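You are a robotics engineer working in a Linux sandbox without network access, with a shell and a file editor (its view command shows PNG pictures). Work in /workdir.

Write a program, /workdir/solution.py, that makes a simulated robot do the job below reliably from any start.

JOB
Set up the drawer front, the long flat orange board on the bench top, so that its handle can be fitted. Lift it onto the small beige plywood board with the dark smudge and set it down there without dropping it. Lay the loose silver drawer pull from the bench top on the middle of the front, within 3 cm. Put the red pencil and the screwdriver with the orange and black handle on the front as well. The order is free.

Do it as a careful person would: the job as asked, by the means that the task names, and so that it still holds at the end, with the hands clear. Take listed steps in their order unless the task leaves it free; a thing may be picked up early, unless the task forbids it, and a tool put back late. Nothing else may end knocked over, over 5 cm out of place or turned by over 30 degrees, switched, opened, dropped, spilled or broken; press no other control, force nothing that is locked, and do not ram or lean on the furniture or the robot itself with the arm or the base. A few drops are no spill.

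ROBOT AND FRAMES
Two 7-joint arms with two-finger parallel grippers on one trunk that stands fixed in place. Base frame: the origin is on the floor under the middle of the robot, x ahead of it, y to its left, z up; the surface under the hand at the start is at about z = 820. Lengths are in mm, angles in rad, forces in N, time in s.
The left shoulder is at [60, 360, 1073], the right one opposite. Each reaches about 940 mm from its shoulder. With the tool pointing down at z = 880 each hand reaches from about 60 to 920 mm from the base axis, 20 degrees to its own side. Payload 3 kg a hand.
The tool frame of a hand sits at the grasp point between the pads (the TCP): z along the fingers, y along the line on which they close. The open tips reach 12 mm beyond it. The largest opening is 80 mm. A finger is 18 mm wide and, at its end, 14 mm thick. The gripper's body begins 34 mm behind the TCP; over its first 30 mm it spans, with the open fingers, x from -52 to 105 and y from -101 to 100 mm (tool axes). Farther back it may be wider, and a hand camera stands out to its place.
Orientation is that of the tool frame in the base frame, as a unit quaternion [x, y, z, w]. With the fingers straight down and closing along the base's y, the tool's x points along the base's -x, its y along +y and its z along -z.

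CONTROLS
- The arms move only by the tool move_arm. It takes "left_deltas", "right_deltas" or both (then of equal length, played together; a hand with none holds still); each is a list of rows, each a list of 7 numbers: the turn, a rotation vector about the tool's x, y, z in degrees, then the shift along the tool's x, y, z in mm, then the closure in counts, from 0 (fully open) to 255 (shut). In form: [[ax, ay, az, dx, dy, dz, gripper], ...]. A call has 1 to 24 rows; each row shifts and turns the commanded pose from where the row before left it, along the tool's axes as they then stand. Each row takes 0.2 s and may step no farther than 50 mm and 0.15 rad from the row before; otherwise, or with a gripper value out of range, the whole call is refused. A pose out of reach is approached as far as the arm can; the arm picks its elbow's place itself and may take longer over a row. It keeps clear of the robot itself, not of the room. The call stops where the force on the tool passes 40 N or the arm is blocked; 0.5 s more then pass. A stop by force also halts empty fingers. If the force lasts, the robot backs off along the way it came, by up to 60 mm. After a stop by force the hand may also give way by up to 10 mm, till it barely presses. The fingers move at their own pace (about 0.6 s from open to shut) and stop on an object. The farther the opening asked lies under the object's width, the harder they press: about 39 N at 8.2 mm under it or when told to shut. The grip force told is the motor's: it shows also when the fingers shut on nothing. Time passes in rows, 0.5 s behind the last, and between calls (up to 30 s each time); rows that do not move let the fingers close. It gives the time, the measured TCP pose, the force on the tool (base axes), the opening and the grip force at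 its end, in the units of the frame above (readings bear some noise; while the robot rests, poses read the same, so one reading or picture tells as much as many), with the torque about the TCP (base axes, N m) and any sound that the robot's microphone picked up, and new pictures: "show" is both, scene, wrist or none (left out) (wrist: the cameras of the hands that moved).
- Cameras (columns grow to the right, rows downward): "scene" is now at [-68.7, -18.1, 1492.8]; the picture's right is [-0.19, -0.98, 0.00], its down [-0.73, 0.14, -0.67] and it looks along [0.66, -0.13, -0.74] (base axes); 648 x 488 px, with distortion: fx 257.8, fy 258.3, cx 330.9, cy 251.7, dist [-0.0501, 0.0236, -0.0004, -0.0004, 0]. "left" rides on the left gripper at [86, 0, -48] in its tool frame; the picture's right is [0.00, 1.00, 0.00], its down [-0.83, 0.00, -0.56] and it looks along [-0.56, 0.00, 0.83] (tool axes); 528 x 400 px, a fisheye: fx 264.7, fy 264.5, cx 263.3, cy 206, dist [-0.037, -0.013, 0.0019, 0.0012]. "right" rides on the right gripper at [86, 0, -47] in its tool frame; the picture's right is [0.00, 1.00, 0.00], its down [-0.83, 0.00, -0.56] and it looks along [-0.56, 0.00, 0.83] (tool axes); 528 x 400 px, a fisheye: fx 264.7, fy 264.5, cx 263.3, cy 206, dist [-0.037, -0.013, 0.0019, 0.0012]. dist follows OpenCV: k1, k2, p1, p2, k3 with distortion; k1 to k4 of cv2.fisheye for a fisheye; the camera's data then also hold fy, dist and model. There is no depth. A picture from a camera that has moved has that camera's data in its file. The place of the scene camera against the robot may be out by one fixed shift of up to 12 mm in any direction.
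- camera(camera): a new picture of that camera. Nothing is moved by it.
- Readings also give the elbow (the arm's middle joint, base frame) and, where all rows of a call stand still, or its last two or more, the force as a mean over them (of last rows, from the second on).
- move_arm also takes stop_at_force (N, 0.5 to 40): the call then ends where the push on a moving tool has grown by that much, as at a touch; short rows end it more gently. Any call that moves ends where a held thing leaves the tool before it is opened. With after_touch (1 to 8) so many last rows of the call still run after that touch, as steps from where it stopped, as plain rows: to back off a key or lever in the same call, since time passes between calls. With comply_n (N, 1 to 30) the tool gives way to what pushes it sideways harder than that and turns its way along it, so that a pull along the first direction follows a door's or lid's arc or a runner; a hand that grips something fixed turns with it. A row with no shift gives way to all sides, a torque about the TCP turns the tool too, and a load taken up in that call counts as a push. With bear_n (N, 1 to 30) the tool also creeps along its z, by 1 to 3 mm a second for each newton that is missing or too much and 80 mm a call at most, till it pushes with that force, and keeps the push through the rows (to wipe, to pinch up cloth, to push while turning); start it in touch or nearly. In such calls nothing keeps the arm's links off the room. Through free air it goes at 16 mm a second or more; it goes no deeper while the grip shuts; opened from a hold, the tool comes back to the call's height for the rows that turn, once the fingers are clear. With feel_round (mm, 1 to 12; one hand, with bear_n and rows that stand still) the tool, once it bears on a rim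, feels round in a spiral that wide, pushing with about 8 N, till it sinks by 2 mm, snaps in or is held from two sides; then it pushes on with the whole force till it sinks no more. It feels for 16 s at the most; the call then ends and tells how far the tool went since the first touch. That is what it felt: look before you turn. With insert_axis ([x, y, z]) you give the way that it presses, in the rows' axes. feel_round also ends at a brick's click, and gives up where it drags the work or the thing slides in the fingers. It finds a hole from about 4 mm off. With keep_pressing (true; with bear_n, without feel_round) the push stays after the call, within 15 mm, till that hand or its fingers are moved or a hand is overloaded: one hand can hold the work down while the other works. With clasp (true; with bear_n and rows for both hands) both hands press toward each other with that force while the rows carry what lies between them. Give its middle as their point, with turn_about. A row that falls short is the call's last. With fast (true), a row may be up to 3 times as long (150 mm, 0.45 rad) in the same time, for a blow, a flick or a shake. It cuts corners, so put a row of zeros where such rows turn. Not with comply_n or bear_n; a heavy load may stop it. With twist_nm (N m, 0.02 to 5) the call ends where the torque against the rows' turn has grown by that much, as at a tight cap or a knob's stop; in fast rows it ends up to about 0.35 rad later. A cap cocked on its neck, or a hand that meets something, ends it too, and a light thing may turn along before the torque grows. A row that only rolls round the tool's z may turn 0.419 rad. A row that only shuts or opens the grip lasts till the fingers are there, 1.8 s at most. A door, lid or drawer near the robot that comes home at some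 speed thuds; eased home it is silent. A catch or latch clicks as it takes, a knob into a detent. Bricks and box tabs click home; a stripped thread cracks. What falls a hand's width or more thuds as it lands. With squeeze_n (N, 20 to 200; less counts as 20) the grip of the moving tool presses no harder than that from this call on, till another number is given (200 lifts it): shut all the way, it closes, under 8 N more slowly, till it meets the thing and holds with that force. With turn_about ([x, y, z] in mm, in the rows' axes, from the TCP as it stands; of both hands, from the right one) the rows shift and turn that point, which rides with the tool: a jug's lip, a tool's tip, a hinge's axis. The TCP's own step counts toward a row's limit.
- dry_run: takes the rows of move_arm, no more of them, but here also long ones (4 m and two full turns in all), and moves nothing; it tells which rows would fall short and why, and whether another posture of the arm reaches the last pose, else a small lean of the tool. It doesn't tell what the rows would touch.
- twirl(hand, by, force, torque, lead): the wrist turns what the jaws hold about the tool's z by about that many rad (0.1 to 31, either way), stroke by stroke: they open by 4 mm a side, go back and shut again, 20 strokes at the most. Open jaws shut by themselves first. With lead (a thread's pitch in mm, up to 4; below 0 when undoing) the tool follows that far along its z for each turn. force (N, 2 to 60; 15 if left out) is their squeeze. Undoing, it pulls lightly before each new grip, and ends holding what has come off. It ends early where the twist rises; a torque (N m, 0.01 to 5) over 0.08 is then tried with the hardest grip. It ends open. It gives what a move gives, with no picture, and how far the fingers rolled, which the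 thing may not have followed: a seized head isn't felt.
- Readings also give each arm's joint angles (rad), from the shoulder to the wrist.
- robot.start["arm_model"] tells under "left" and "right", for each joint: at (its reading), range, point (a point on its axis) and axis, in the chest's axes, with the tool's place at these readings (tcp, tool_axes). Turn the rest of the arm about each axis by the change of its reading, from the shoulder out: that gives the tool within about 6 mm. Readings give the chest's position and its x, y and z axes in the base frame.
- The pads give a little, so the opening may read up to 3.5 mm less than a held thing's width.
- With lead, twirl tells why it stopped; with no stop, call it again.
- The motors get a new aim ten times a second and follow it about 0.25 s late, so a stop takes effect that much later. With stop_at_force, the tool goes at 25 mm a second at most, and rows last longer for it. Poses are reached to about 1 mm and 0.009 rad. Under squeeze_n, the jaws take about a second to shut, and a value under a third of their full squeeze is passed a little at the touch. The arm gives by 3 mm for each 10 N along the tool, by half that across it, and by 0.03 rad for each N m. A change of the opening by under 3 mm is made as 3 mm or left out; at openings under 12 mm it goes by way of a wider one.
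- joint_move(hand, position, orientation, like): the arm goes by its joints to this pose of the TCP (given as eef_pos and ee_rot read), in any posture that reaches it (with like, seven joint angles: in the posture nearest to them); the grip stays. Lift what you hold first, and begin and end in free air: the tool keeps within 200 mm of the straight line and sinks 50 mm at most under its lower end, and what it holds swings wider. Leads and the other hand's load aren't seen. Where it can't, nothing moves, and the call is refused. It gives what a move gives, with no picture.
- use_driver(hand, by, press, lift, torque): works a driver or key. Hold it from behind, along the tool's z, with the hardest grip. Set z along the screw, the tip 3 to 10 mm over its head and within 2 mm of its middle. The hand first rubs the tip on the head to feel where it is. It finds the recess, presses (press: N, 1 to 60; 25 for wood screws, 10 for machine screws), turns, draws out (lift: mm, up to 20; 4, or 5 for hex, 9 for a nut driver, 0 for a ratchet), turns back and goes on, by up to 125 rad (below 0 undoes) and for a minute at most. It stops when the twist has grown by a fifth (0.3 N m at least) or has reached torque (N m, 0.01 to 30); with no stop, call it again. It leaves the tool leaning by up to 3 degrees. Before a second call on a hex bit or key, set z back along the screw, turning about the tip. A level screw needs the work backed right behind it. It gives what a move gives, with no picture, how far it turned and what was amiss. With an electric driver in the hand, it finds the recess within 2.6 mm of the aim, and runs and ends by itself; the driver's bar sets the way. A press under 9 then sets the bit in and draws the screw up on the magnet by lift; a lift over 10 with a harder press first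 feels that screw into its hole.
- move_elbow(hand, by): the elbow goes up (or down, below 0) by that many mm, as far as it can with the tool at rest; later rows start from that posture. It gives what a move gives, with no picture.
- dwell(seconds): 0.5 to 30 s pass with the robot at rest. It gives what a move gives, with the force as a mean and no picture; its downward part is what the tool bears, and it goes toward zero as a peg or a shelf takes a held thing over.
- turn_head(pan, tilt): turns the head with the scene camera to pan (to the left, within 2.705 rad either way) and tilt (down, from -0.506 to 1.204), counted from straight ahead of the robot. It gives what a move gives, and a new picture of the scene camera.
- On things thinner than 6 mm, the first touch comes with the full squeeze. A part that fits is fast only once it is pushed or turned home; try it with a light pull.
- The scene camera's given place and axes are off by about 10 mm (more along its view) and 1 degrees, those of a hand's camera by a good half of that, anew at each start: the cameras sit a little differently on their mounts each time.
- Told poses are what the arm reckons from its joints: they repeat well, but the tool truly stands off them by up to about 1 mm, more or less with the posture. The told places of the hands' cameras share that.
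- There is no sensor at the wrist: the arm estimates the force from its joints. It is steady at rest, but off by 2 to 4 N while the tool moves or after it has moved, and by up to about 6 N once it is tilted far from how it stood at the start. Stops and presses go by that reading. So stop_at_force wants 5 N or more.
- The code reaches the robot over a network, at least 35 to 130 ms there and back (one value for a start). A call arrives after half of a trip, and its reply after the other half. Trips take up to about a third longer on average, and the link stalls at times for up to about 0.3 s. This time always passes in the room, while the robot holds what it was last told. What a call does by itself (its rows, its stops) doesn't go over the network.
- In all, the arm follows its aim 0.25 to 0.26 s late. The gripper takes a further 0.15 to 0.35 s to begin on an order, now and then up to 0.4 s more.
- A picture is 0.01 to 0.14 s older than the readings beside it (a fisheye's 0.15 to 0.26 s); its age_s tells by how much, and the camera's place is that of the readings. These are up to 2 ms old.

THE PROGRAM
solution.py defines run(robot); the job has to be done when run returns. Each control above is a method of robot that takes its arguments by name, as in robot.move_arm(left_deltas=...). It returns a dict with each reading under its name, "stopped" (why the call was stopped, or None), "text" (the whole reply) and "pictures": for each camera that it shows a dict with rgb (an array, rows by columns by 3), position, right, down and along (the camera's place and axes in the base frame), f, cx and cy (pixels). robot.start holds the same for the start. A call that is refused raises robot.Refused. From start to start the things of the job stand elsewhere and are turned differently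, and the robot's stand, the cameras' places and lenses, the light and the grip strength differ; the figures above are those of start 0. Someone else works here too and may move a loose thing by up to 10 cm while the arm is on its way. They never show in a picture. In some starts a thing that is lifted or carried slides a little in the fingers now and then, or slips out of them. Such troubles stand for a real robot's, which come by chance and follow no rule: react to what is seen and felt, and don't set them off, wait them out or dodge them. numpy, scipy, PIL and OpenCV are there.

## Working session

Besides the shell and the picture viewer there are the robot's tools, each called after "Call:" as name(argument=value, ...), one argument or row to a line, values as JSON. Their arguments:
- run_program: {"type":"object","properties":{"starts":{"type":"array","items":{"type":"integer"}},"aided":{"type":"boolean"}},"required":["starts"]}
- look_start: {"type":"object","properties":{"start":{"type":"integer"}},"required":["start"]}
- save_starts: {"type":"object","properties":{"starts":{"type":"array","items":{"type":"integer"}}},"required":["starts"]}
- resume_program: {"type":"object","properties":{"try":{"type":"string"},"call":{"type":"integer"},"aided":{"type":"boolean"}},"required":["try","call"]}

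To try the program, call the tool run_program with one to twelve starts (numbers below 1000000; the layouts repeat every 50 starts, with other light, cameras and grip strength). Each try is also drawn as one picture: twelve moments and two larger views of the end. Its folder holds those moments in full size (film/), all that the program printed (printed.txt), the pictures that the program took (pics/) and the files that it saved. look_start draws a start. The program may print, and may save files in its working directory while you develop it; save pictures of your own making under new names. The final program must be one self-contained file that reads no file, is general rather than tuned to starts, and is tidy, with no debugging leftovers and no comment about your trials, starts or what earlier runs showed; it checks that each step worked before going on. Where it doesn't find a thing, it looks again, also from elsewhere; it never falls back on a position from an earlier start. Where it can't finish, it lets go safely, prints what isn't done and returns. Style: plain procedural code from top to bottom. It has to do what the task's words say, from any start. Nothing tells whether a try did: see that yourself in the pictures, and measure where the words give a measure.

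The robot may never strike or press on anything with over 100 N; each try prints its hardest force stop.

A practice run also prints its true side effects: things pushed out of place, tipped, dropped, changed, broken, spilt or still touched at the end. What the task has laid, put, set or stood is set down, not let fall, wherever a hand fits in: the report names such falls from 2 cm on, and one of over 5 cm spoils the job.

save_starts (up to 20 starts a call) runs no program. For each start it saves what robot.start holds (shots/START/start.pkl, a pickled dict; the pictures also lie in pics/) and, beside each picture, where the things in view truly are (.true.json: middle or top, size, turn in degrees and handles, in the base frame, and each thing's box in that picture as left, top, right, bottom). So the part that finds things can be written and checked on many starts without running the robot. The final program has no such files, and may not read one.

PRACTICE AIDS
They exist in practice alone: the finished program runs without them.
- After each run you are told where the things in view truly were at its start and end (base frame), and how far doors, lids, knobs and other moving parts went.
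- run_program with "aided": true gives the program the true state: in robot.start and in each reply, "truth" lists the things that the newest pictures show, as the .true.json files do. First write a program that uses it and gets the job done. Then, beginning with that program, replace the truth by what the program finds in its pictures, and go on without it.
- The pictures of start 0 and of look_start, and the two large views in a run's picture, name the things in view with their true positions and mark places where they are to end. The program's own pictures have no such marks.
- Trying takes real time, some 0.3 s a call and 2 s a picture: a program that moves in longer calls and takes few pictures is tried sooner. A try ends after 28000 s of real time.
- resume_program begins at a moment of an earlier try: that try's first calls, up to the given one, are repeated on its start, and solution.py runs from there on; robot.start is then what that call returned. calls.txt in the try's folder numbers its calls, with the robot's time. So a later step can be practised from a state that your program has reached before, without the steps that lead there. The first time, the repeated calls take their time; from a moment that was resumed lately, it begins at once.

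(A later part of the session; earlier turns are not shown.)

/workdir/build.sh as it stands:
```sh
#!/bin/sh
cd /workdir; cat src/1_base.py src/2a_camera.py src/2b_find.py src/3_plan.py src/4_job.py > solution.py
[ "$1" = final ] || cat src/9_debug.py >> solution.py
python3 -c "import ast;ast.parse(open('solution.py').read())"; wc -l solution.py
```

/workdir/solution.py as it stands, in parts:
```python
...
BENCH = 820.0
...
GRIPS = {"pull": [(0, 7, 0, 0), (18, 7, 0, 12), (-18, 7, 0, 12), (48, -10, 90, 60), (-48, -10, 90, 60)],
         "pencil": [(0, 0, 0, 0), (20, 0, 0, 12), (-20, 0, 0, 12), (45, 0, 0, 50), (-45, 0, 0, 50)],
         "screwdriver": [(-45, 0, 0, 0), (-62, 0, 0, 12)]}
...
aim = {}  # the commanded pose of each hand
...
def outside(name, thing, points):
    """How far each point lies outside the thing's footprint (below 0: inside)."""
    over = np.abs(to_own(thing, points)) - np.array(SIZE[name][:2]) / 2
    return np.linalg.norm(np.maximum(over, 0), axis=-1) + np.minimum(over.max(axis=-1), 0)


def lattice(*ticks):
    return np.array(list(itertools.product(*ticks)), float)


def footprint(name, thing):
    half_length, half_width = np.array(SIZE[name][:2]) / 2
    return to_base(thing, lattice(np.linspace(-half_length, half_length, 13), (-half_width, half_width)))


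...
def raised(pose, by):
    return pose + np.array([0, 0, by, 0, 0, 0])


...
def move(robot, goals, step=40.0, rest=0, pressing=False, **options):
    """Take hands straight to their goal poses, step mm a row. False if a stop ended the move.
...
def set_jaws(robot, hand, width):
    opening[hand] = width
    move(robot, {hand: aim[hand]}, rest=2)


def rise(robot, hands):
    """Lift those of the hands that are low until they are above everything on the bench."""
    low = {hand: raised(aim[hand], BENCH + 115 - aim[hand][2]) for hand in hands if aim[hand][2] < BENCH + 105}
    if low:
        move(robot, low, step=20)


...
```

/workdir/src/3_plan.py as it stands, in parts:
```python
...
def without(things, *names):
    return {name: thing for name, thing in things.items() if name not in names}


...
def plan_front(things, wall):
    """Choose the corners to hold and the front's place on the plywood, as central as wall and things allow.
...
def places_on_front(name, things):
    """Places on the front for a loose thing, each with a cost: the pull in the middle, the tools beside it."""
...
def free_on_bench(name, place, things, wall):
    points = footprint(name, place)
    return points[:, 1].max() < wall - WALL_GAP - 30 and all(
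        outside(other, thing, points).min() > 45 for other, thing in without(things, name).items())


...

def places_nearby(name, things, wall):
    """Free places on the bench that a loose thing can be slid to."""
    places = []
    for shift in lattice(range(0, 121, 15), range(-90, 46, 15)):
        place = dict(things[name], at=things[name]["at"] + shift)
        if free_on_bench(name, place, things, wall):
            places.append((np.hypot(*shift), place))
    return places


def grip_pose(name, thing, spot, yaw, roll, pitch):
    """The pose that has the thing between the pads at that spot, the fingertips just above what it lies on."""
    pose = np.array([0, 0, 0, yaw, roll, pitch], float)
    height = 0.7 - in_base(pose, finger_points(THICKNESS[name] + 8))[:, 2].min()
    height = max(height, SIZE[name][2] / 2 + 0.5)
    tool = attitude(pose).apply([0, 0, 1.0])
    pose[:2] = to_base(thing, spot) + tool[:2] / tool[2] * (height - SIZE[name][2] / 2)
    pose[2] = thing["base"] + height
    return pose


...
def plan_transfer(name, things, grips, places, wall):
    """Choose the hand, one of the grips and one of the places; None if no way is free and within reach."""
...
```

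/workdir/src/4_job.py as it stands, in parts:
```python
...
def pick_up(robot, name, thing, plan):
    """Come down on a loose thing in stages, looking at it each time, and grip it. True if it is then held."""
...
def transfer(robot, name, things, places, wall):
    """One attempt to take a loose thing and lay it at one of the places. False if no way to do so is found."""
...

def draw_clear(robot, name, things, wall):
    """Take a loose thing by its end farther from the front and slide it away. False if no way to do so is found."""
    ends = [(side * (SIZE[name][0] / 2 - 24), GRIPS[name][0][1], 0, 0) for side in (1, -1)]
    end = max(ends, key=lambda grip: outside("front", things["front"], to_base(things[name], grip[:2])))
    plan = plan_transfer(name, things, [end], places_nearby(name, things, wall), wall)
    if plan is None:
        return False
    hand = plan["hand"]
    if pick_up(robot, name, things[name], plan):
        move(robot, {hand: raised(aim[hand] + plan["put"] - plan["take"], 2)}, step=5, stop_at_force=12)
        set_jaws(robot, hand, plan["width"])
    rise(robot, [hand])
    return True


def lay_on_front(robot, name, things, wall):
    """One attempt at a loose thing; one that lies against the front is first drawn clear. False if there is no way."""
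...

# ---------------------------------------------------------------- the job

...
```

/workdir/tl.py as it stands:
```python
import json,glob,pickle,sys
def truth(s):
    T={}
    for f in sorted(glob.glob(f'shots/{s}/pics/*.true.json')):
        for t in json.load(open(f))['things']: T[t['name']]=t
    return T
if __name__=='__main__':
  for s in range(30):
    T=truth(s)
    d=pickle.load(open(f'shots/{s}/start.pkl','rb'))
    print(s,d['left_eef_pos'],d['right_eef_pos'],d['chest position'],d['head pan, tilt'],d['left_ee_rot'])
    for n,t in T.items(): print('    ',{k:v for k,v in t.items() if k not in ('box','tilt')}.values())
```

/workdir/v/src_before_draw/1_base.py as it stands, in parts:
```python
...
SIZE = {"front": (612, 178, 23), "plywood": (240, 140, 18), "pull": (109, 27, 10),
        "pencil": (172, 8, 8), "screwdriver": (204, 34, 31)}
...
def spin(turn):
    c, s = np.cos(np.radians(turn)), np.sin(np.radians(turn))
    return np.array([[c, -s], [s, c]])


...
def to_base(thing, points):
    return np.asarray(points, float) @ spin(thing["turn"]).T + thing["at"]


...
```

Call:
run_program(
  starts=[101,103,105,107,109,110],
  aided=true,
)

```text
start 101: the program ran to its end; ended at 518 s after 255 calls; force stops 0; side effects: drawer pull was let fall 4 cm into its place; picture: runs/030_start101/film.png
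truly, at the start (base frame, mm): taped drawer front middle [520.0, -280.0, 831.0], turned -90.0 degrees; plywood board middle [534.0, 190.0, 829.0], turned -110.0 degrees; drawer pull middle [698.0, -36.0, 825.0], turned -90.0 degrees; pencil middle [755.0, 303.0, 824.0], turned 179.0 degrees; cross screwdriver middle [823.0, 451.0, 835.0], turned -171.0 degrees
truly, at the end (base frame, mm): taped drawer front middle [536.0, 188.0, 849.0], turned -89.0 degrees; plywood board middle [534.0, 190.0, 829.0], turned -109.0 degrees; drawer pull middle [647.0, 34.0, 825.0], turned -91.0 degrees; pencil middle [539.0, 5.0, 865.0], turned 91.0 degrees; cross screwdriver middle [530.0, 369.0, 874.0], turned 94.0 degrees; drill chuck middle [1108.0, -172.0, 1021.0], turned to 0.0 degrees (shut 0.0, open 360.0); first runner screw middle [795.0, -440.0, 847.0], slid to 0.0 (shut 0.0, open 12.0)
truly, parts that move: first runner screw slides from 0 (shut) to 12 (open) mm: 0 at the start, 0 to 0 on the way, 0 at the end; drill chuck turns from 0 (shut) to 360 (open) degrees: 0 at the start, 0 to 0 on the way, 0 at the end; first nail slides from 0 (shut) to 14 (open) mm: 0 at the start, 0 to 0 on the way, 0 at the end; second runner screw slides from 0 (shut) to 12 (open) mm: 0 at the start, 0 to 0 on the way, 0 at the end; third runner screw slides from 0 (shut) to 12 (open) mm: 0 at the start, 0 to 0 on the way, 0 at the end
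SLIP pull 30 [654.   30.9 881.7 -90.2   0.    0. ]
The pull was not carried to its place; looking again.
DRAW pull False
SLIP pencil 23 [648.6 159.8 881.7 -43.7   0.    0. ]
The pencil was not carried to its place; looking again.
DRAW pull False
DRAW pencil True
DRAW pull False
DRAW pull False
SLIP screwdriver 59 [677.9 381.6 885.  -46.8   0.  -16. ]
The screwdriver was not carried to its place; looking again.
DRAW pull False
The screwdriver is not where it was seen; looking again.
DRAW screwdriver True
DRAW pull False
DRAW screwdriver True
DRAW pull False
DRAW pull False
DRAW pull False
What is left is not seen, can't be reached safely, or has failed too often.
Not done: pull.
max elbow y 428.0

start 103: the program ran to its end; ended at 689 s after 337 calls; force stops 0; side effects: none; picture: runs/030_start103/film.png
truly, at the start (base frame, mm): taped drawer front middle [470.0, -330.0, 831.0], turned -90.0 degrees; plywood board middle [492.0, 136.0, 829.0], turned 80.0 degrees; drawer pull middle [654.0, -112.0, 825.0], turned -90.0 degrees; pencil middle [679.0, 211.0, 824.0], turned -164.0 degrees; cross screwdriver middle [737.0, 345.0, 835.0], turned -52.0 degrees
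truly, at the end (base frame, mm): taped drawer front middle [494.0, 132.0, 849.0], turned -90.0 degrees; plywood board middle [492.0, 136.0, 829.0], turned 80.0 degrees; drawer pull middle [495.0, 134.0, 866.0], turned -89.0 degrees; pencil middle [641.0, 125.0, 846.0], turned 155.0 degrees; cross screwdriver middle [495.0, 318.0, 876.0], turned -91.0 degrees; first runner screw middle [745.0, -490.0, 847.0], slid to 0.0 (shut 0.0, open 12.0); side panel middle [745.0, -600.0, 835.0], turned -90.0 degrees; third runner screw middle [745.0, -695.0, 847.0], slid to 0.0 (shut 0.0, open 12.0); cleat middle [910.0, -590.0, 834.0], turned -90.0 degrees; drill chuck middle [1058.0, -222.0, 1021.0], turned to 0.0 degrees (shut 0.0, open 360.0)
truly, parts that move: first runner screw slides from 0 (shut) to 12 (open) mm: 0 at the start, 0 to 0 on the way, 0 at the end; drill chuck turns from 0 (shut) to 360 (open) degrees: 0 at the start, 0 to 0 on the way, 0 at the end; second runner screw slides from 0 (shut) to 12 (open) mm: 0 at the start, 0 to 0 on the way, 0 at the end; third runner screw slides from 0 (shut) to 12 (open) mm: 0 at the start, 0 to 0 on the way, 0 at the end
SLIP pull 62 [645.4 -88.4 855.7 -90.3   0.    0. ]
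The pull was not carried to its place; looking again.
SLIP pencil 31 [616.  122.8 881.7 -19.6   0.    0. ]
The pencil was not carried to its place; looking again.
The fingers missed the pencil; looking again.
The fingers missed the pencil; looking again.
The fingers missed the pencil; looking again.
The fingers missed the pencil; looking again.
The fingers missed the pencil; looking again.
The fingers missed the pencil; looking again.
SLIP screwdriver 62 [642.2 369.9 859.  -64.    0.    0. ]
The screwdriver was not carried to its place; looking again.
What is left is not seen, can't be reached safely, or has failed too often.
Not done: pencil.
max elbow y 372.9

start 105: the program ran to its end; ended at 619 s after 304 calls; force stops 0; side effects: none; picture: runs/030_start105/film.png
truly, at the start (base frame, mm): taped drawer front middle [520.0, -330.0, 831.0], turned -90.0 degrees; plywood board middle [591.0, 170.0, 829.0], turned 3.0 degrees; drawer pull middle [795.0, 21.0, 825.0], turned -90.0 degrees; pencil middle [750.0, 200.0, 824.0], turned -90.0 degrees; cross screwdriver middle [787.0, 383.0, 835.0], turned 20.0 degrees
truly, at the end (base frame, mm): taped drawer front middle [592.0, 166.0, 849.0], turned -86.0 degrees; plywood board middle [591.0, 170.0, 829.0], turned 3.0 degrees; drawer pull middle [593.0, 167.0, 866.0], turned -85.0 degrees; pencil middle [605.0, -7.0, 864.0], turned -86.0 degrees; cross screwdriver middle [733.0, 312.0, 857.0], turned 30.0 degrees
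truly, parts that move: drill chuck turns from 0 (shut) to 360 (open) degrees: 0 at the start, 0 to 0 on the way, 0 at the end; second runner screw slides from 0 (shut) to 12 (open) mm: 0 at the start, 0 to 0 on the way, 0 at the end; third runner screw slides from 0 (shut) to 12 (open) mm: 0 at the start, 0 to 0 on the way, 0 at the end; first runner screw slides from 0 (shut) to 12 (open) mm: 0 at the start, 0 to 0 on the way, 0 at the end
SLIP pull 49 [735.5 103.7 858.7   0.9   0.    0. ]
The pull was not carried to its place; looking again.
SLIP pencil 21 [704.  125.2 881.7 -88.9   0.    0. ]
The pencil was not carried to its place; looking again.
The screwdriver is not where it was seen; looking again.
SLIP screwdriver 19 [691.1 298.2 885.   27.7   0.    0. ]
The screwdriver was not carried to its place; looking again.
The fingers met something above the screwdriver; looking again.
DRAW screwdriver True
The fingers met something above the screwdriver; looking again.
DRAW screwdriver True
The fingers met something above the screwdriver; looking again.
DRAW screwdriver True
The fingers met something above the screwdriver; looking again.
DRAW screwdriver True
The fingers met something above the screwdriver; looking again.
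DRAW screwdriver True
What is left is not seen, can't be reached safely, or has failed too often.
Not done: screwdriver.
max elbow y 377.8

start 107: the program ran to its end; ended at 421 s after 228 calls; force stops 0; side effects: none; picture: runs/030_start107/film.png
truly, at the start (base frame, mm): taped drawer front middle [420.0, -280.0, 831.0], turned -90.0 degrees; plywood board middle [498.0, 246.0, 829.0], turned 116.0 degrees; drawer pull middle [652.0, -70.0, 825.0], turned -90.0 degrees; pencil middle [661.0, 129.0, 824.0], turned -89.0 degrees; cross screwdriver middle [729.0, 331.0, 835.0], turned 45.0 degrees; drill chuck middle [1008.0, -172.0, 1021.0], turned to 0.0 degrees (shut 0.0, open 360.0); side panel middle [695.0, -550.0, 835.0], turned -90.0 degrees; second runner screw middle [695.0, -570.0, 847.0], slid to 0.0 (shut 0.0, open 12.0)
truly, at the end (base frame, mm): taped drawer front middle [499.0, 246.0, 849.0], turned -89.0 degrees; plywood board middle [498.0, 247.0, 829.0], turned 116.0 degrees; drawer pull middle [501.0, 247.0, 866.0], turned -88.0 degrees; pencil middle [504.0, 71.0, 865.0], turned -89.0 degrees; cross screwdriver middle [501.0, 419.0, 873.0], turned 58.0 degrees; drill chuck middle [1008.0, -172.0, 1021.0], turned to 0.0 degrees (shut 0.0, open 360.0); drill trigger middle [1079.0, -178.0, 970.0], slid to -0.0 (shut 0.0, open 8.0); screw tub middle [1060.0, 380.0, 865.0], turned -90.0 degrees; first runner screw middle [695.0, -440.0, 847.0], slid to 0.0 (shut 0.0, open 12.0); drill battery release button middle [1047.0, -176.0, 845.0], turned to -0.0 degrees (shut 0.0, open 12.0); cordless drill middle [1102.0, -180.0, 958.0], turned 175.0 degrees
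truly, parts that move: drill chuck turns from 0 (shut) to 360 (open) degrees: 0 at the start, 0 to 0 on the way, 0 at the end; second runner screw slides from 0 (shut) to 12 (open) mm: 0 at the start, 0 to 0 on the way, 0 at the end; first runner screw slides from 0 (shut) to 12 (open) mm: 0 at the start, 0 to 0 on the way, 0 at the end; drill battery release button turns from 0 (shut) to 12 (open) degrees: -0 at the start, -0 to -0 on the way, -0 at the end; drill trigger slides from 0 (shut) to 8 (open) mm: -0 at the start, -0 to -0 on the way, -0 at the end; first nail slides from 0 (shut) to 14 (open) mm: 0 at the start, 0 to 0 on the way, 0 at the end; direction switch slides from 0 (shut) to 8 (open) mm: 0 at the start, 0 to 0 on the way, 0 at the end; third runner screw slides from 0 (shut) to 12 (open) mm: 0 at the start, 0 to 0 on the way, 0 at the end
SLIP pull 42 [633.2 -22.1 881.7 -90.4   0.    0. ]
The pull was not carried to its place; looking again.
SLIP pencil 59 [648.  114.8 855.7 -89.7   0.    0. ]
The pencil was not carried to its place; looking again.
SLIP screwdriver 32 [618.2 331.8 885.   63.2   0.    0. ]
The screwdriver was not carried to its place; looking again.
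The front is on the plywood with all three things on it.
max elbow y 395.0

start 109: the program ran to its end; ended at 476 s after 242 calls; force stops 0; side effects: pencil was let fall 5 cm into its place; picture: runs/030_start109/film.png
truly, at the start (base frame, mm): taped drawer front middle [520.0, -330.0, 831.0], turned -90.0 degrees; plywood board middle [560.0, 182.0, 829.0], turned 170.0 degrees; drawer pull middle [748.0, -198.0, 825.0], turned -90.0 degrees; pencil middle [747.0, 167.0, 824.0], turned 87.0 degrees; cross screwdriver middle [868.0, 394.0, 835.0], turned 45.0 degrees
truly, at the end (base frame, mm): taped drawer front middle [565.0, 180.0, 849.0], turned -90.0 degrees; plywood board middle [561.0, 182.0, 829.0], turned 170.0 degrees; drawer pull middle [569.0, 179.0, 866.0], turned -86.0 degrees; pencil middle [690.0, 97.0, 824.0], turned 80.0 degrees; cross screwdriver middle [567.0, 354.0, 876.0], turned 74.0 degrees
truly, parts that move: drill chuck turns from 0 (shut) to 360 (open) degrees: 0 at the start, 0 to 0 on the way, 0 at the end; second runner screw slides from 0 (shut) to 12 (open) mm: 0 at the start, 0 to 0 on the way, 0 at the end; third runner screw slides from 0 (shut) to 12 (open) mm: 0 at the start, 0 to 0 on the way, 0 at the end; first runner screw slides from 0 (shut) to 12 (open) mm: 0 at the start, 0 to 0 on the way, 0 at the end; drill battery release button turns from 0 (shut) to 12 (open) degrees: -0 at the start, -0 to -0 on the way, -0 at the end
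SLIP pull 42 [695.8 -74.4 881.7  90.    0.    0. ]
The pull was not carried to its place; looking again.
SLIP pencil 18 [671.4  98.1 881.7 -91.9   0.    0. ]
The pencil was not carried to its place; looking again.
DRAW pencil False
The screwdriver is not where it was seen; looking again.
DRAW pencil False
SLIP screwdriver 44 [696.  320.3 885.   58.2   0.    0. ]
The screwdriver was not carried to its place; looking again.
DRAW pencil False
DRAW screwdriver True
DRAW pencil False
DRAW pencil False
DRAW pencil False
What is left is not seen, can't be reached safely, or has failed too often.
Not done: pencil.
max elbow y 381.9

start 110: the program ran to its end; ended at 440 s after 220 calls; force stops 0; side effects: drawer pull was let fall 3 cm into its place; picture: runs/030_start110/film.png
truly, at the start (base frame, mm): taped drawer front middle [522.0, -344.0, 831.0], turned -89.0 degrees; plywood board middle [502.0, 113.0, 829.0], turned 22.0 degrees; drawer pull middle [710.0, -110.0, 825.0], turned -90.0 degrees; pencil middle [720.0, 157.0, 824.0], turned 45.0 degrees; cross screwdriver middle [810.0, 337.0, 835.0], turned -120.0 degrees
truly, at the end (base frame, mm): taped drawer front middle [504.0, 113.0, 849.0], turned -89.0 degrees; plywood board middle [502.0, 113.0, 829.0], turned 23.0 degrees; drawer pull middle [643.0, 3.0, 833.0], turned -96.0 degrees; pencil middle [510.0, -71.0, 865.0], turned 91.0 degrees; cross screwdriver middle [609.0, 345.0, 858.0], turned 145.0 degrees; first runner screw middle [745.0, -490.0, 847.0], slid to 0.0 (shut 0.0, open 12.0); first nail middle [910.0, -480.0, 854.0], slid to 0.0 (shut 0.0, open 14.0)
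truly, parts that move: drill chuck turns from 0 (shut) to 360 (open) degrees: 0 at the start, 0 to 0 on the way, 0 at the end; first runner screw slides from 0 (shut) to 12 (open) mm: 0 at the start, 0 to 0 on the way, 0 at the end; second runner screw slides from 0 (shut) to 12 (open) mm: 0 at the start, 0 to 0 on the way, 0 at the end; third runner screw slides from 0 (shut) to 12 (open) mm: 0 at the start, 0 to 0 on the way, 0 at the end; drill battery release button turns from 0 (shut) to 12 (open) degrees: -0 at the start, -0 to -0 on the way, -0 at the end; drill trigger slides from 0 (shut) to 8 (open) mm: -0 at the start, -0 to -0 on the way, -0 at the end; first nail slides from 0 (shut) to 14 (open) mm: 0 at the start, 0 to 0 on the way, 0 at the end
SLIP pull 18 [614.5   3.7 883.7 -89.5   0.  -16. ]
The pull was not carried to its place; looking again.
SLIP pencil 63 [655.2 108.6 881.7  45.5   0.    0. ]
The pencil was not carried to its place; looking again.
SLIP screwdriver 40 [630.7 297.9 885.  -31.3   0.    0. ]
The screwdriver was not carried to its place; looking again.
DRAW screwdriver False
DRAW screwdriver False
What is left is not seen, can't be reached safely, or has failed too often.
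Not done: pull, screwdriver.
max elbow y 377.9
```

```bash
cd /workdir; ./build.sh final >/dev/null; cp solution.py v/sol_final.py; cat > t_moved.py <<'EOF'
import glob,re,sys,numpy as np
sys.path.insert(0,'v'); import sol_final as S
n=0
for f in sorted(glob.glob('runs/*/log.txt')):
    if f[5:8] in ('029','030'): continue
    last={}; seen=False
    for l in open(f):
        m=re.match(r'\s+TRUTH (\w+) \[(.*)\]',l)
        if not m: continue
        seen=True
        v=np.array(m[2].split(),float); k=m[1]
        if k in last and v[2]<838 and np.linalg.norm(v[:2]-last[k][:2])>15 and 'front' in last:
            th=lambda v:{'at':v[:2],'turn':v[3]}
            gaps={o:round(S.outside(o,th(w),S.footprint(k,th(v))).min()) for o,w in last.items() if o!=k}
            print(f[5:-8],k,v[:2]-last[k][:2],round(v[3]-last[k][3]),'frontz',last['front'][2],gaps)
        last[k]=v
    n+=seen
print(n)
EOF
python3 t_moved.py
```

```text
013_start0 screwdriver [-45.  19.] -3 frontz 849.0 {'front': 80, 'plywood': 138, 'pull': 172, 'pencil': 265}
013_start4 screwdriver [-44. -36.] -14 frontz 849.0 {'front': 36, 'plywood': 39, 'pull': 152, 'pencil': 281}
013_start8 pencil [-60.  39.] 2 frontz 849.0 {'front': 9, 'plywood': 22, 'pull': 106, 'screwdriver': 125}
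015_start10 screwdriver [ 10. -58.] 0 frontz 849.0 {'front': 162, 'plywood': 146, 'pull': 238, 'pencil': 244}
015_start11 pencil [-9. 56.] 0 frontz 849.0 {'front': 53, 'plywood': 68, 'pull': 126, 'screwdriver': 51}
015_start6 screwdriver [ 64. -13.] -1 frontz 849.0 {'front': 110, 'plywood': 199, 'pull': 286, 'pencil': 409}
015_start9 pencil [-35. -57.] -1 frontz 849.0 {'front': 46, 'plywood': 29, 'pull': 128, 'screwdriver': 143}
016_start16 screwdriver [-85.   6.] -7 frontz 849.0 {'front': 33, 'plywood': 91, 'pull': 140, 'pencil': 260}
016_start21 pencil [17. 62.] 0 frontz 849.0 {'front': 107, 'plywood': 78, 'pull': 180, 'screwdriver': 65}
016_start22 pencil [ -5. -93.] -1 frontz 849.0 {'front': 5, 'plywood': 49, 'pull': 109, 'screwdriver': 141}
017_start25 plywood [ 65. -14.] 0 frontz 850.0 {'front': -86, 'pull': 145, 'pencil': 24, 'screwdriver': 174}
017_start28 screwdriver [-74.  23.] -2 frontz 849.0 {'front': 37, 'plywood': 128, 'pull': 191, 'pencil': 282}
017_start28 screwdriver [-32.  10.] -1 frontz 849.0 {'front': 5, 'plywood': 103, 'pull': 166, 'pencil': 254}
017_start7 screwdriver [-44.  32.] -4 frontz 849.0 {'front': 10, 'plywood': 46, 'pull': 86, 'pencil': 172}
019_start25 pencil [-31. -45.] -1 frontz 849.0 {'front': 59, 'plywood': 28, 'pull': 136, 'screwdriver': 115}
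019_start28 pencil [-10.  71.] 7 frontz 865.0 {'front': 58, 'plywood': 23, 'pull': 222, 'screwdriver': 69}
019_start6 screwdriver [-30. -62.] 1 frontz 849.0 {'front': 14, 'plywood': 104, 'pull': 190, 'pencil': 323}
020_start26 pull [124.  19.] 30 frontz 831.0 {'front': 213, 'plywood': 188, 'pencil': 51, 'screwdriver': 265}
021_start26 pull [123.  19.] 30 frontz 831.0 {'front': 212, 'plywood': 187, 'pencil': 51, 'screwdriver': 264}
021_start5 screwdriver [  7. -84.] -7 frontz 849.0 {'front': 18, 'plywood': 14, 'pull': 103, 'pencil': 203}
021_start6 plywood [-54.   6.] -5 frontz 849.0 {'front': -81, 'pull': 213, 'pencil': 129, 'screwdriver': 195}
028_start158 pencil [64. 42.] -1 frontz 849.0 {'front': 129, 'plywood': 141, 'pull': 219, 'screwdriver': 10}
028_start173 screwdriver [-56. -45.] -1 frontz 849.0 {'front': 33, 'plywood': 50, 'pull': 113, 'pencil': 188}
028_start204 pencil [ 78. -62.] 0 frontz 849.0 {'front': 135, 'plywood': 101, 'pull': 210, 'screwdriver': 116}
028_start217 screwdriver [-85.  -3.] -3 frontz 849.0 {'front': 6, 'plywood': 20, 'pull': 104, 'pencil': 186}
69
```

```bash
cd /workdir && cat plantest.py | head -40; cat > t_mc.py <<'EOF'
import glob,re,sys,pickle,time,numpy as np
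sys.path.insert(0,'v'); import sol_final as S
from multiprocessing import Pool
lay={}
for f in sorted(glob.glob('runs/*/log.txt')):
    n=int(f.split('start')[1].split('/')[0])%50; first={}; wall=None
    for l in open(f):
        m=re.match(r'\s+TRUTH (\w+) \[(.*)\]',l)
        if m and m[1] not in first:
            v=np.array(m[2].split(),float); first[m[1]]={'at':v[:2],'turn':v[3],'base':820.0}
        m=re.match(r'\s+find_wall\s+-> ([\d.]+)',l)
        if m: wall=float(m[1])
    if len(first)==5 and wall: first['front']['turn']%=180; lay[n]=(first,wall)
def one(n):
    things,wall=lay[n]; rng=np.random.default_rng(n); out=[]
    d,goal,bl=S.plan_front(things,wall)
    if bl: return []
    base=dict(things,front=goal,pull=dict(goal,base=861.0))
    for name in ('pencil','screwdriver'):
        if name=='screwdriver': base['pencil']=dict(goal,at=S.to_base(goal,(-180,0)),base=861.0)
        k=0
        while k<10:
            t=dict(base[name],at=base[name]['at']+S.spin(rng.uniform(0,360))[:,0]*rng.uniform(50,100))
            fp=S.footprint(name,t)
            if min(S.outside(o,w,fp).min() for o,w in S.without(base,name).items())<5 or t['at'][1]>wall-126-25: continue
            k+=1; th=dict(base,**{name:t}); calls=[]
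            S.pick_up=lambda r,nm,thing,plan:calls.append(plan) and False
            S.rise=lambda *a:None
            ok=S.lay_on_front(None,name,th,wall)
            if not ok and name=='pencil': ok=S.lay_on_front(None,name,S.without(th,'screwdriver'),wall)
            kind='none' if not ok else 'direct' if calls[0]['put'][2]>860 else 'draw'
            L=S.SIZE[name][0]/2-12; ends=S.to_base(t,[(-L,0),(L,0)])
            out.append((n,name,kind,t['at'].round(),t['turn'],S.outside('front',goal,ends).round(),S.outside('plywood',th['plywood'],ends).round(),wall,th))
    return out
if __name__=='__main__':
    with Pool(2) as p: R=sum(p.map(one,sorted(lay)),[])
    pickle.dump(R,open('v/mc.pkl','wb'))
    import collections; print(len(lay),collections.Counter((r[1],r[2]) for r in R))
    for r in R:
        if r[2]=='none': print(*r[:-1])
EOF
time python3 t_mc.py
```

```text
import sys,time,numpy as np,collections
from tl import truth
exec(open('src/1_base.py').read()+open('src/3_plan.py').read())
np.set_printoptions(precision=0,suppress=True,linewidth=200)
TN={'front':'taped drawer front','plywood':'plywood board','pull':'drawer pull','pencil':'pencil','screwdriver':'cross screwdriver'}
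def layout(s):
    T=truth(s); th={}
    for n,k in TN.items():
        t=T[k]; th[n]={'at':np.array(t['centre'][:2],float),'turn':t['yaw']%180 if n=='front' else t['yaw'],'base':820.}
    return th,646 if s in(1,2,7,14,18,20,23,25,29) else 596
def free(n,t,th,wall,gap=6):
    return all(min(outside(o,th[o],footprint(n,t)).min(),outside(n,t,footprint(o,th[o])).min())>gap for o in th if o!=n) and t['at'][1]<wall-126-25
def jitter(th,wall,rng):
    for n,r,a in(('plywood',20,180),('pull',30,0),('pencil',30,180),('screwdriver',20,180)):
        for _ in range(50):
            t=dict(th[n],at=th[n]['at']+rng.uniform(-r,r,2),turn=th[n]['turn']+rng.uniform(-a,a))
            if free(n,t,th,wall,20): th[n]=t;break
def show(th): return ' '.join('%s %s %d'%(n[:3],t['at'],t['turn']) for n,t in th.items())
def apply(n,th,p):
    t=th[n]; turn=p['put'][3]-p['take'][3]; th[n]=dict(at=p['put'][:2]+spin(turn)@(t['at']-p['take'][:2]),turn=t['turn']+turn,base=t['base']+p['put'][2]-p['take'][2])
    return '%s %s r%d p%d'%(n[:3],p['hand'][0],*p['take'][4:])
def job(th,wall,rng=None):
    out=[]
    for _ in range(4):
        p=plan_front(th,wall)
        if p is None: return out+['FAIL front']
        d,goal,bl=p
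        if not bl: break
        for n in bl:
            q=plan_transfer(n,th,places_aside(n,th,d,goal,wall),wall)
            if q: out.append('aside '+apply(n,th,q)); break
        else: return out+['FAIL aside %s'%bl]
    out.append('front d%d %s %d'%(d,goal['at']-th['plywood']['at'],goal['turn']-90)); th['front']=goal
    if rng:
        n=LOOSE[rng.integers(3)]
        for _ in range(50):
            t=dict(th[n],at=th[n]['at']+spin(rng.uniform(0,360))[:,0]*rng.uniform(40,80),turn=th[n]['turn']+rng.uniform(-20,20))
            if free(n,t,th,wall): th[n]=t; out.append('moved '+n); break
    left=list(LOOSE)
    while left:
30 Counter({('pencil', 'direct'): 293, ('screwdriver', 'direct'): 289, ('screwdriver', 'none'): 10, ('pencil', 'none'): 5, ('pencil', 'draw'): 2, ('screwdriver', 'draw'): 1})
1 screwdriver none [897. 470.] -171.0 [363. 185.] [401. 244.] 648.0
5 pencil none [726. 152.] -90.0 [50. 40.] [18. 30.] 594.0
8 screwdriver none [906. 436.] -109.0 [293. 230.] [386. 252.] 594.0
8 screwdriver none [933. 374.] -109.0 [315. 256.] [373. 268.] 594.0
11 pencil none [649. 255.] -90.0 [15. 15.] [136.  45.] 596.0
11 pencil none [652. 263.] -90.0 [18. 18.] [144.  53.] 596.0
11 pencil none [648. 224.] -90.0 [14. 14.] [117.  26.] 596.0
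11 pencil none [658. 261.] -90.0 [24. 24.] [147.  56.] 596.0
13 screwdriver none [938. 316.] 73.0 [241. 219.] [214. 298.] 596.0
13 screwdriver none [938. 241.] 73.0 [273. 251.] [239. 272.] 596.0
21 screwdriver none [905. 374.] 127.0 [328. 219.] [309. 283.] 596.0
21 screwdriver none [921. 328.] 127.0 [343. 235.] [319. 264.] 596.0
28 screwdriver none [923. 287.] 115.0 [341. 233.] [365. 298.] 596.0
28 screwdriver none [905. 249.] 115.0 [331. 223.] [345. 278.] 596.0
28 screwdriver none [905. 277.] 115.0 [324. 216.] [346. 278.] 596.0
real	0m8.843s
user	0m15.674s
sys	0m0.131s
```

```bash
cd /workdir && python3 - <<'EOF'
p=open('src/3_plan.py').read()
old=p[p.index('def places_nearby'):p.index('def grip_pose')]
new='''def places_nearby(name, things, wall):
    """Free places on the bench behind the front that a loose thing can be slid to; the nearest ones cost least."""
    thing, places = things[name], []
    for x, y in lattice(range(-105, 121, 15), range(-90, 46, 15)):
        place = dict(thing, at=thing["at"] + (x, y))
        if np.hypot(x, y) > 25 and place["at"][0] > things["front"]["at"][0] and free_on_bench(name, place, things, wall):
            places.append((x + 1.5 * abs(y), place))
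    return places


'''
p=p.replace(old,new); open('src/3_plan.py','w').write(p)
j=open('src/4_job.py').read()
old=j[j.index('def draw_clear'):j.index('# ---------------------------------------------------------------- the job')]
new='''def slide(robot, name, things, wall):
    """Take a loose thing by one end and slide it over the bench to a free place. False if no way to do so is found."""
    ends = [(side * (SIZE[name][0] / 2 - 24), GRIPS[name][0][1], 0, 0) for side in (1, -1)]
    plan = plan_transfer(name, things, ends, places_nearby(name, things, wall), wall)
    if plan is None or things[name]["base"] > BENCH:
        return False
    hand = plan["hand"]
    if pick_up(robot, name, things[name], plan):
        move(robot, {hand: raised(aim[hand] + plan["put"] - plan["take"], 2)}, step=5, stop_at_force=12)
        set_jaws(robot, hand, plan["width"])
    rise(robot, [hand])
    return True


def lay_on_front(robot, name, things, wall):
    """One attempt at a loose thing. False if no way is found.

    One that reaches under the front's edge, or can't be lifted where it lies, is first slid to a better place.
    """
    under = outside("front", things["front"], footprint(name, things[name])).min() < 2
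    if under and slide(robot, name, things, wall):
        return True
    return transfer(robot, name, things, places_on_front(name, things), wall) or slide(robot, name, things, wall)


'''
j=j.replace(old,new); open('src/4_job.py','w').write(j)
EOF
./build.sh final; cp solution.py v/sol_final.py; python3 t_mc.py; awk 'length>120' solution.py
```

```text
1050 solution.py
30 Counter({('pencil', 'direct'): 295, ('screwdriver', 'direct'): 290, ('screwdriver', 'draw'): 7, ('pencil', 'none'): 4, ('screwdriver', 'none'): 3, ('pencil', 'draw'): 1})
8 screwdriver none [906. 436.] -109.0 [293. 230.] [386. 252.] 594.0
11 pencil none [649. 255.] -90.0 [15. 15.] [136.  45.] 596.0
11 pencil none [652. 263.] -90.0 [18. 18.] [144.  53.] 596.0
11 pencil none [648. 224.] -90.0 [14. 14.] [117.  26.] 596.0
11 pencil none [658. 261.] -90.0 [24. 24.] [147.  56.] 596.0
13 screwdriver none [938. 316.] 73.0 [241. 219.] [214. 298.] 596.0
13 screwdriver none [938. 241.] 73.0 [273. 251.] [239. 272.] 596.0
        if np.hypot(x, y) > 25 and place["at"][0] > things["front"]["at"][0] and free_on_bench(name, place, things, wall):
```

```bash
cd /workdir && python3 - <<'EOF'
p=open('src/3_plan.py').read()
p=p.replace('''        if np.hypot(x, y) > 25 and place["at"][0] > things["front"]["at"][0] and free_on_bench(name, place, things, wall):
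''','''        behind = place["at"][0] > things["front"]["at"][0]
        if behind and np.hypot(x, y) > 25 and free_on_bench(name, place, things, wall):
''')
p=p.replace("that a loose thing can be slid to; the nearest ones cost least.","that a loose thing can be slid to; those near the robot cost least.")
open('src/3_plan.py','w').write(p)
EOF
cat > v/slide.txt <<'EOF'

_lof=lay_on_front
_slid=set()
def lay_on_front(robot,name,things,wall):
    if name not in _slid and name!='pull':
        _slid.add(name); r=slide(robot,name,things,wall); print('SLIDE',name,r)
        if r: return True
    return _lof(robot,name,things,wall)
EOF
./build.sh final; awk 'length>120' solution.py; ./build.sh && cat v/slide.txt >> solution.py
```

```text
1051 solution.py
1124 solution.py
```

Call:
run_program(
  starts=[121,128,113,151],
  aided=true,
)

```text
start 121: the program ran to its end; ended at 348 s after 179 calls; force stops 0; side effects: none; picture: runs/031_start121/film.png
truly, at the start (base frame, mm): taped drawer front middle [520.0, -330.0, 831.0], turned -90.0 degrees; plywood board middle [543.0, 161.0, 829.0], turned 5.0 degrees; drawer pull middle [743.0, -115.0, 825.0], turned -90.0 degrees; pencil middle [735.0, 195.0, 824.0], turned -95.0 degrees; cross screwdriver middle [846.0, 369.0, 835.0], turned 127.0 degrees
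truly, at the end (base frame, mm): taped drawer front middle [545.0, 163.0, 849.0], turned -90.0 degrees; plywood board middle [543.0, 162.0, 829.0], turned 5.0 degrees; drawer pull middle [547.0, 161.0, 866.0], turned -89.0 degrees; pencil middle [546.0, -8.0, 865.0], turned -90.0 degrees; cross screwdriver middle [545.0, 341.0, 876.0], turned 91.0 degrees
truly, parts that move: drill chuck turns from 0 (shut) to 360 (open) degrees: 0 at the start, 0 to 0 on the way, 0 at the end; second runner screw slides from 0 (shut) to 12 (open) mm: 0 at the start, 0 to 0 on the way, 0 at the end; third runner screw slides from 0 (shut) to 12 (open) mm: 0 at the start, 0 to 0 on the way, 0 at the end; first runner screw slides from 0 (shut) to 12 (open) mm: 0 at the start, 0 to 0 on the way, 0 at the end; drill battery release button turns from 0 (shut) to 12 (open) degrees: -0 at the start, -0 to -0 on the way, -0 at the end
SLIDE pencil True
SLIDE screwdriver True
The front is on the plywood with all three things on it.
max elbow y 398.0

start 128: the program ran to its end; ended at 352 s after 183 calls; force stops 0; side effects: none; picture: runs/031_start128/film.png
truly, at the start (base frame, mm): taped drawer front middle [509.0, -319.0, 831.0], turned 86.0 degrees; plywood board middle [525.0, 220.0, 829.0], turned 93.0 degrees; drawer pull middle [702.0, -126.0, 825.0], turned -90.0 degrees; pencil middle [718.0, 88.0, 824.0], turned 0.0 degrees; cross screwdriver middle [826.0, 306.0, 835.0], turned 115.0 degrees
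truly, at the end (base frame, mm): taped drawer front middle [526.0, 220.0, 849.0], turned 78.0 degrees; plywood board middle [525.0, 220.0, 829.0], turned 93.0 degrees; drawer pull middle [528.0, 224.0, 866.0], turned -101.0 degrees; pencil middle [490.0, 52.0, 865.0], turned -102.0 degrees; cross screwdriver middle [563.0, 398.0, 876.0], turned 109.0 degrees; drill chuck middle [1058.0, -222.0, 1021.0], turned to 0.0 degrees (shut 0.0, open 360.0); screw tub middle [1110.0, 330.0, 865.0], turned -90.0 degrees
truly, parts that move: drill chuck turns from 0 (shut) to 360 (open) degrees: 0 at the start, 0 to 0 on the way, 0 at the end; first runner screw slides from 0 (shut) to 12 (open) mm: 0 at the start, 0 to 0 on the way, 0 at the end; second runner screw slides from 0 (shut) to 12 (open) mm: 0 at the start, 0 to 0 on the way, 0 at the end; third runner screw slides from 0 (shut) to 12 (open) mm: 0 at the start, 0 to 0 on the way, 0 at the end; drill battery release button turns from 0 (shut) to 12 (open) degrees: -0 at the start, -0 to -0 on the way, -0 at the end
SLIDE pencil True
SLIDE screwdriver True
The front is on the plywood with all three things on it.
max elbow y 403.2

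start 113: the program ran to its end; ended at 349 s after 176 calls; force stops 0; side effects: none; picture: runs/031_start113/film.png
truly, at the start (base frame, mm): taped drawer front middle [520.0, -330.0, 831.0], turned -90.0 degrees; plywood board middle [561.0, 255.0, 829.0], turned -146.0 degrees; drawer pull middle [714.0, -84.0, 825.0], turned -90.0 degrees; pencil middle [750.0, 200.0, 824.0], turned -90.0 degrees; cross screwdriver middle [850.0, 272.0, 835.0], turned 73.0 degrees
truly, at the end (base frame, mm): taped drawer front middle [562.0, 254.0, 849.0], turned -110.0 degrees; plywood board middle [562.0, 254.0, 829.0], turned -147.0 degrees; drawer pull middle [564.0, 258.0, 866.0], turned -110.0 degrees; pencil middle [503.0, 92.0, 865.0], turned -110.0 degrees; cross screwdriver middle [618.0, 419.0, 876.0], turned 40.0 degrees
truly, parts that move: drill chuck turns from 0 (shut) to 360 (open) degrees: 0 at the start, 0 to 0 on the way, 0 at the end; second runner screw slides from 0 (shut) to 12 (open) mm: 0 at the start, 0 to 0 on the way, 0 at the end; third runner screw slides from 0 (shut) to 12 (open) mm: 0 at the start, 0 to 0 on the way, 0 at the end; first runner screw slides from 0 (shut) to 12 (open) mm: 0 at the start, 0 to 0 on the way, 0 at the end
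SLIDE pencil True
The screwdriver is not where it was seen; looking again.
SLIDE screwdriver True
The front is on the plywood with all three things on it.
max elbow y 413.8

start 151: the program ran to its end; ended at 347 s after 181 calls; force stops 0; side effects: none; picture: runs/031_start151/film.png
truly, at the start (base frame, mm): taped drawer front middle [520.0, -280.0, 831.0], turned -90.0 degrees; plywood board middle [534.0, 190.0, 829.0], turned -110.0 degrees; drawer pull middle [698.0, -36.0, 825.0], turned -90.0 degrees; pencil middle [755.0, 303.0, 824.0], turned 179.0 degrees; cross screwdriver middle [823.0, 451.0, 835.0], turned -171.0 degrees
truly, at the end (base frame, mm): taped drawer front middle [535.0, 187.0, 849.0], turned -90.0 degrees; plywood board middle [534.0, 190.0, 829.0], turned -109.0 degrees; drawer pull middle [537.0, 190.0, 866.0], turned -90.0 degrees; pencil middle [535.0, 5.0, 865.0], turned 90.0 degrees; cross screwdriver middle [538.0, 363.0, 876.0], turned 120.0 degrees; drill chuck middle [1108.0, -172.0, 1021.0], turned to 0.0 degrees (shut 0.0, open 360.0); first runner screw middle [795.0, -440.0, 847.0], slid to 0.0 (shut 0.0, open 12.0)
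truly, parts that move: first runner screw slides from 0 (shut) to 12 (open) mm: 0 at the start, 0 to 0 on the way, 0 at the end; first nail slides from 0 (shut) to 14 (open) mm: 0 at the start, 0 to 0 on the way, 0 at the end; drill chuck turns from 0 (shut) to 360 (open) degrees: 0 at the start, 0 to 0 on the way, 0 at the end; second runner screw slides from 0 (shut) to 12 (open) mm: 0 at the start, 0 to 0 on the way, 0 at the end; third runner screw slides from 0 (shut) to 12 (open) mm: 0 at the start, 0 to 0 on the way, 0 at the end
SLIDE pencil True
SLIDE screwdriver True
The front is on the plywood with all three things on it.
max elbow y 396.0
```

```bash
cd /workdir && ./build.sh final && grep -n "truth\|pickle\|open(" solution.py; python3 -m pyflakes solution.py 2>&1 | head
```

```text
1051 solution.py
python3.13: No module named pyflakes
```

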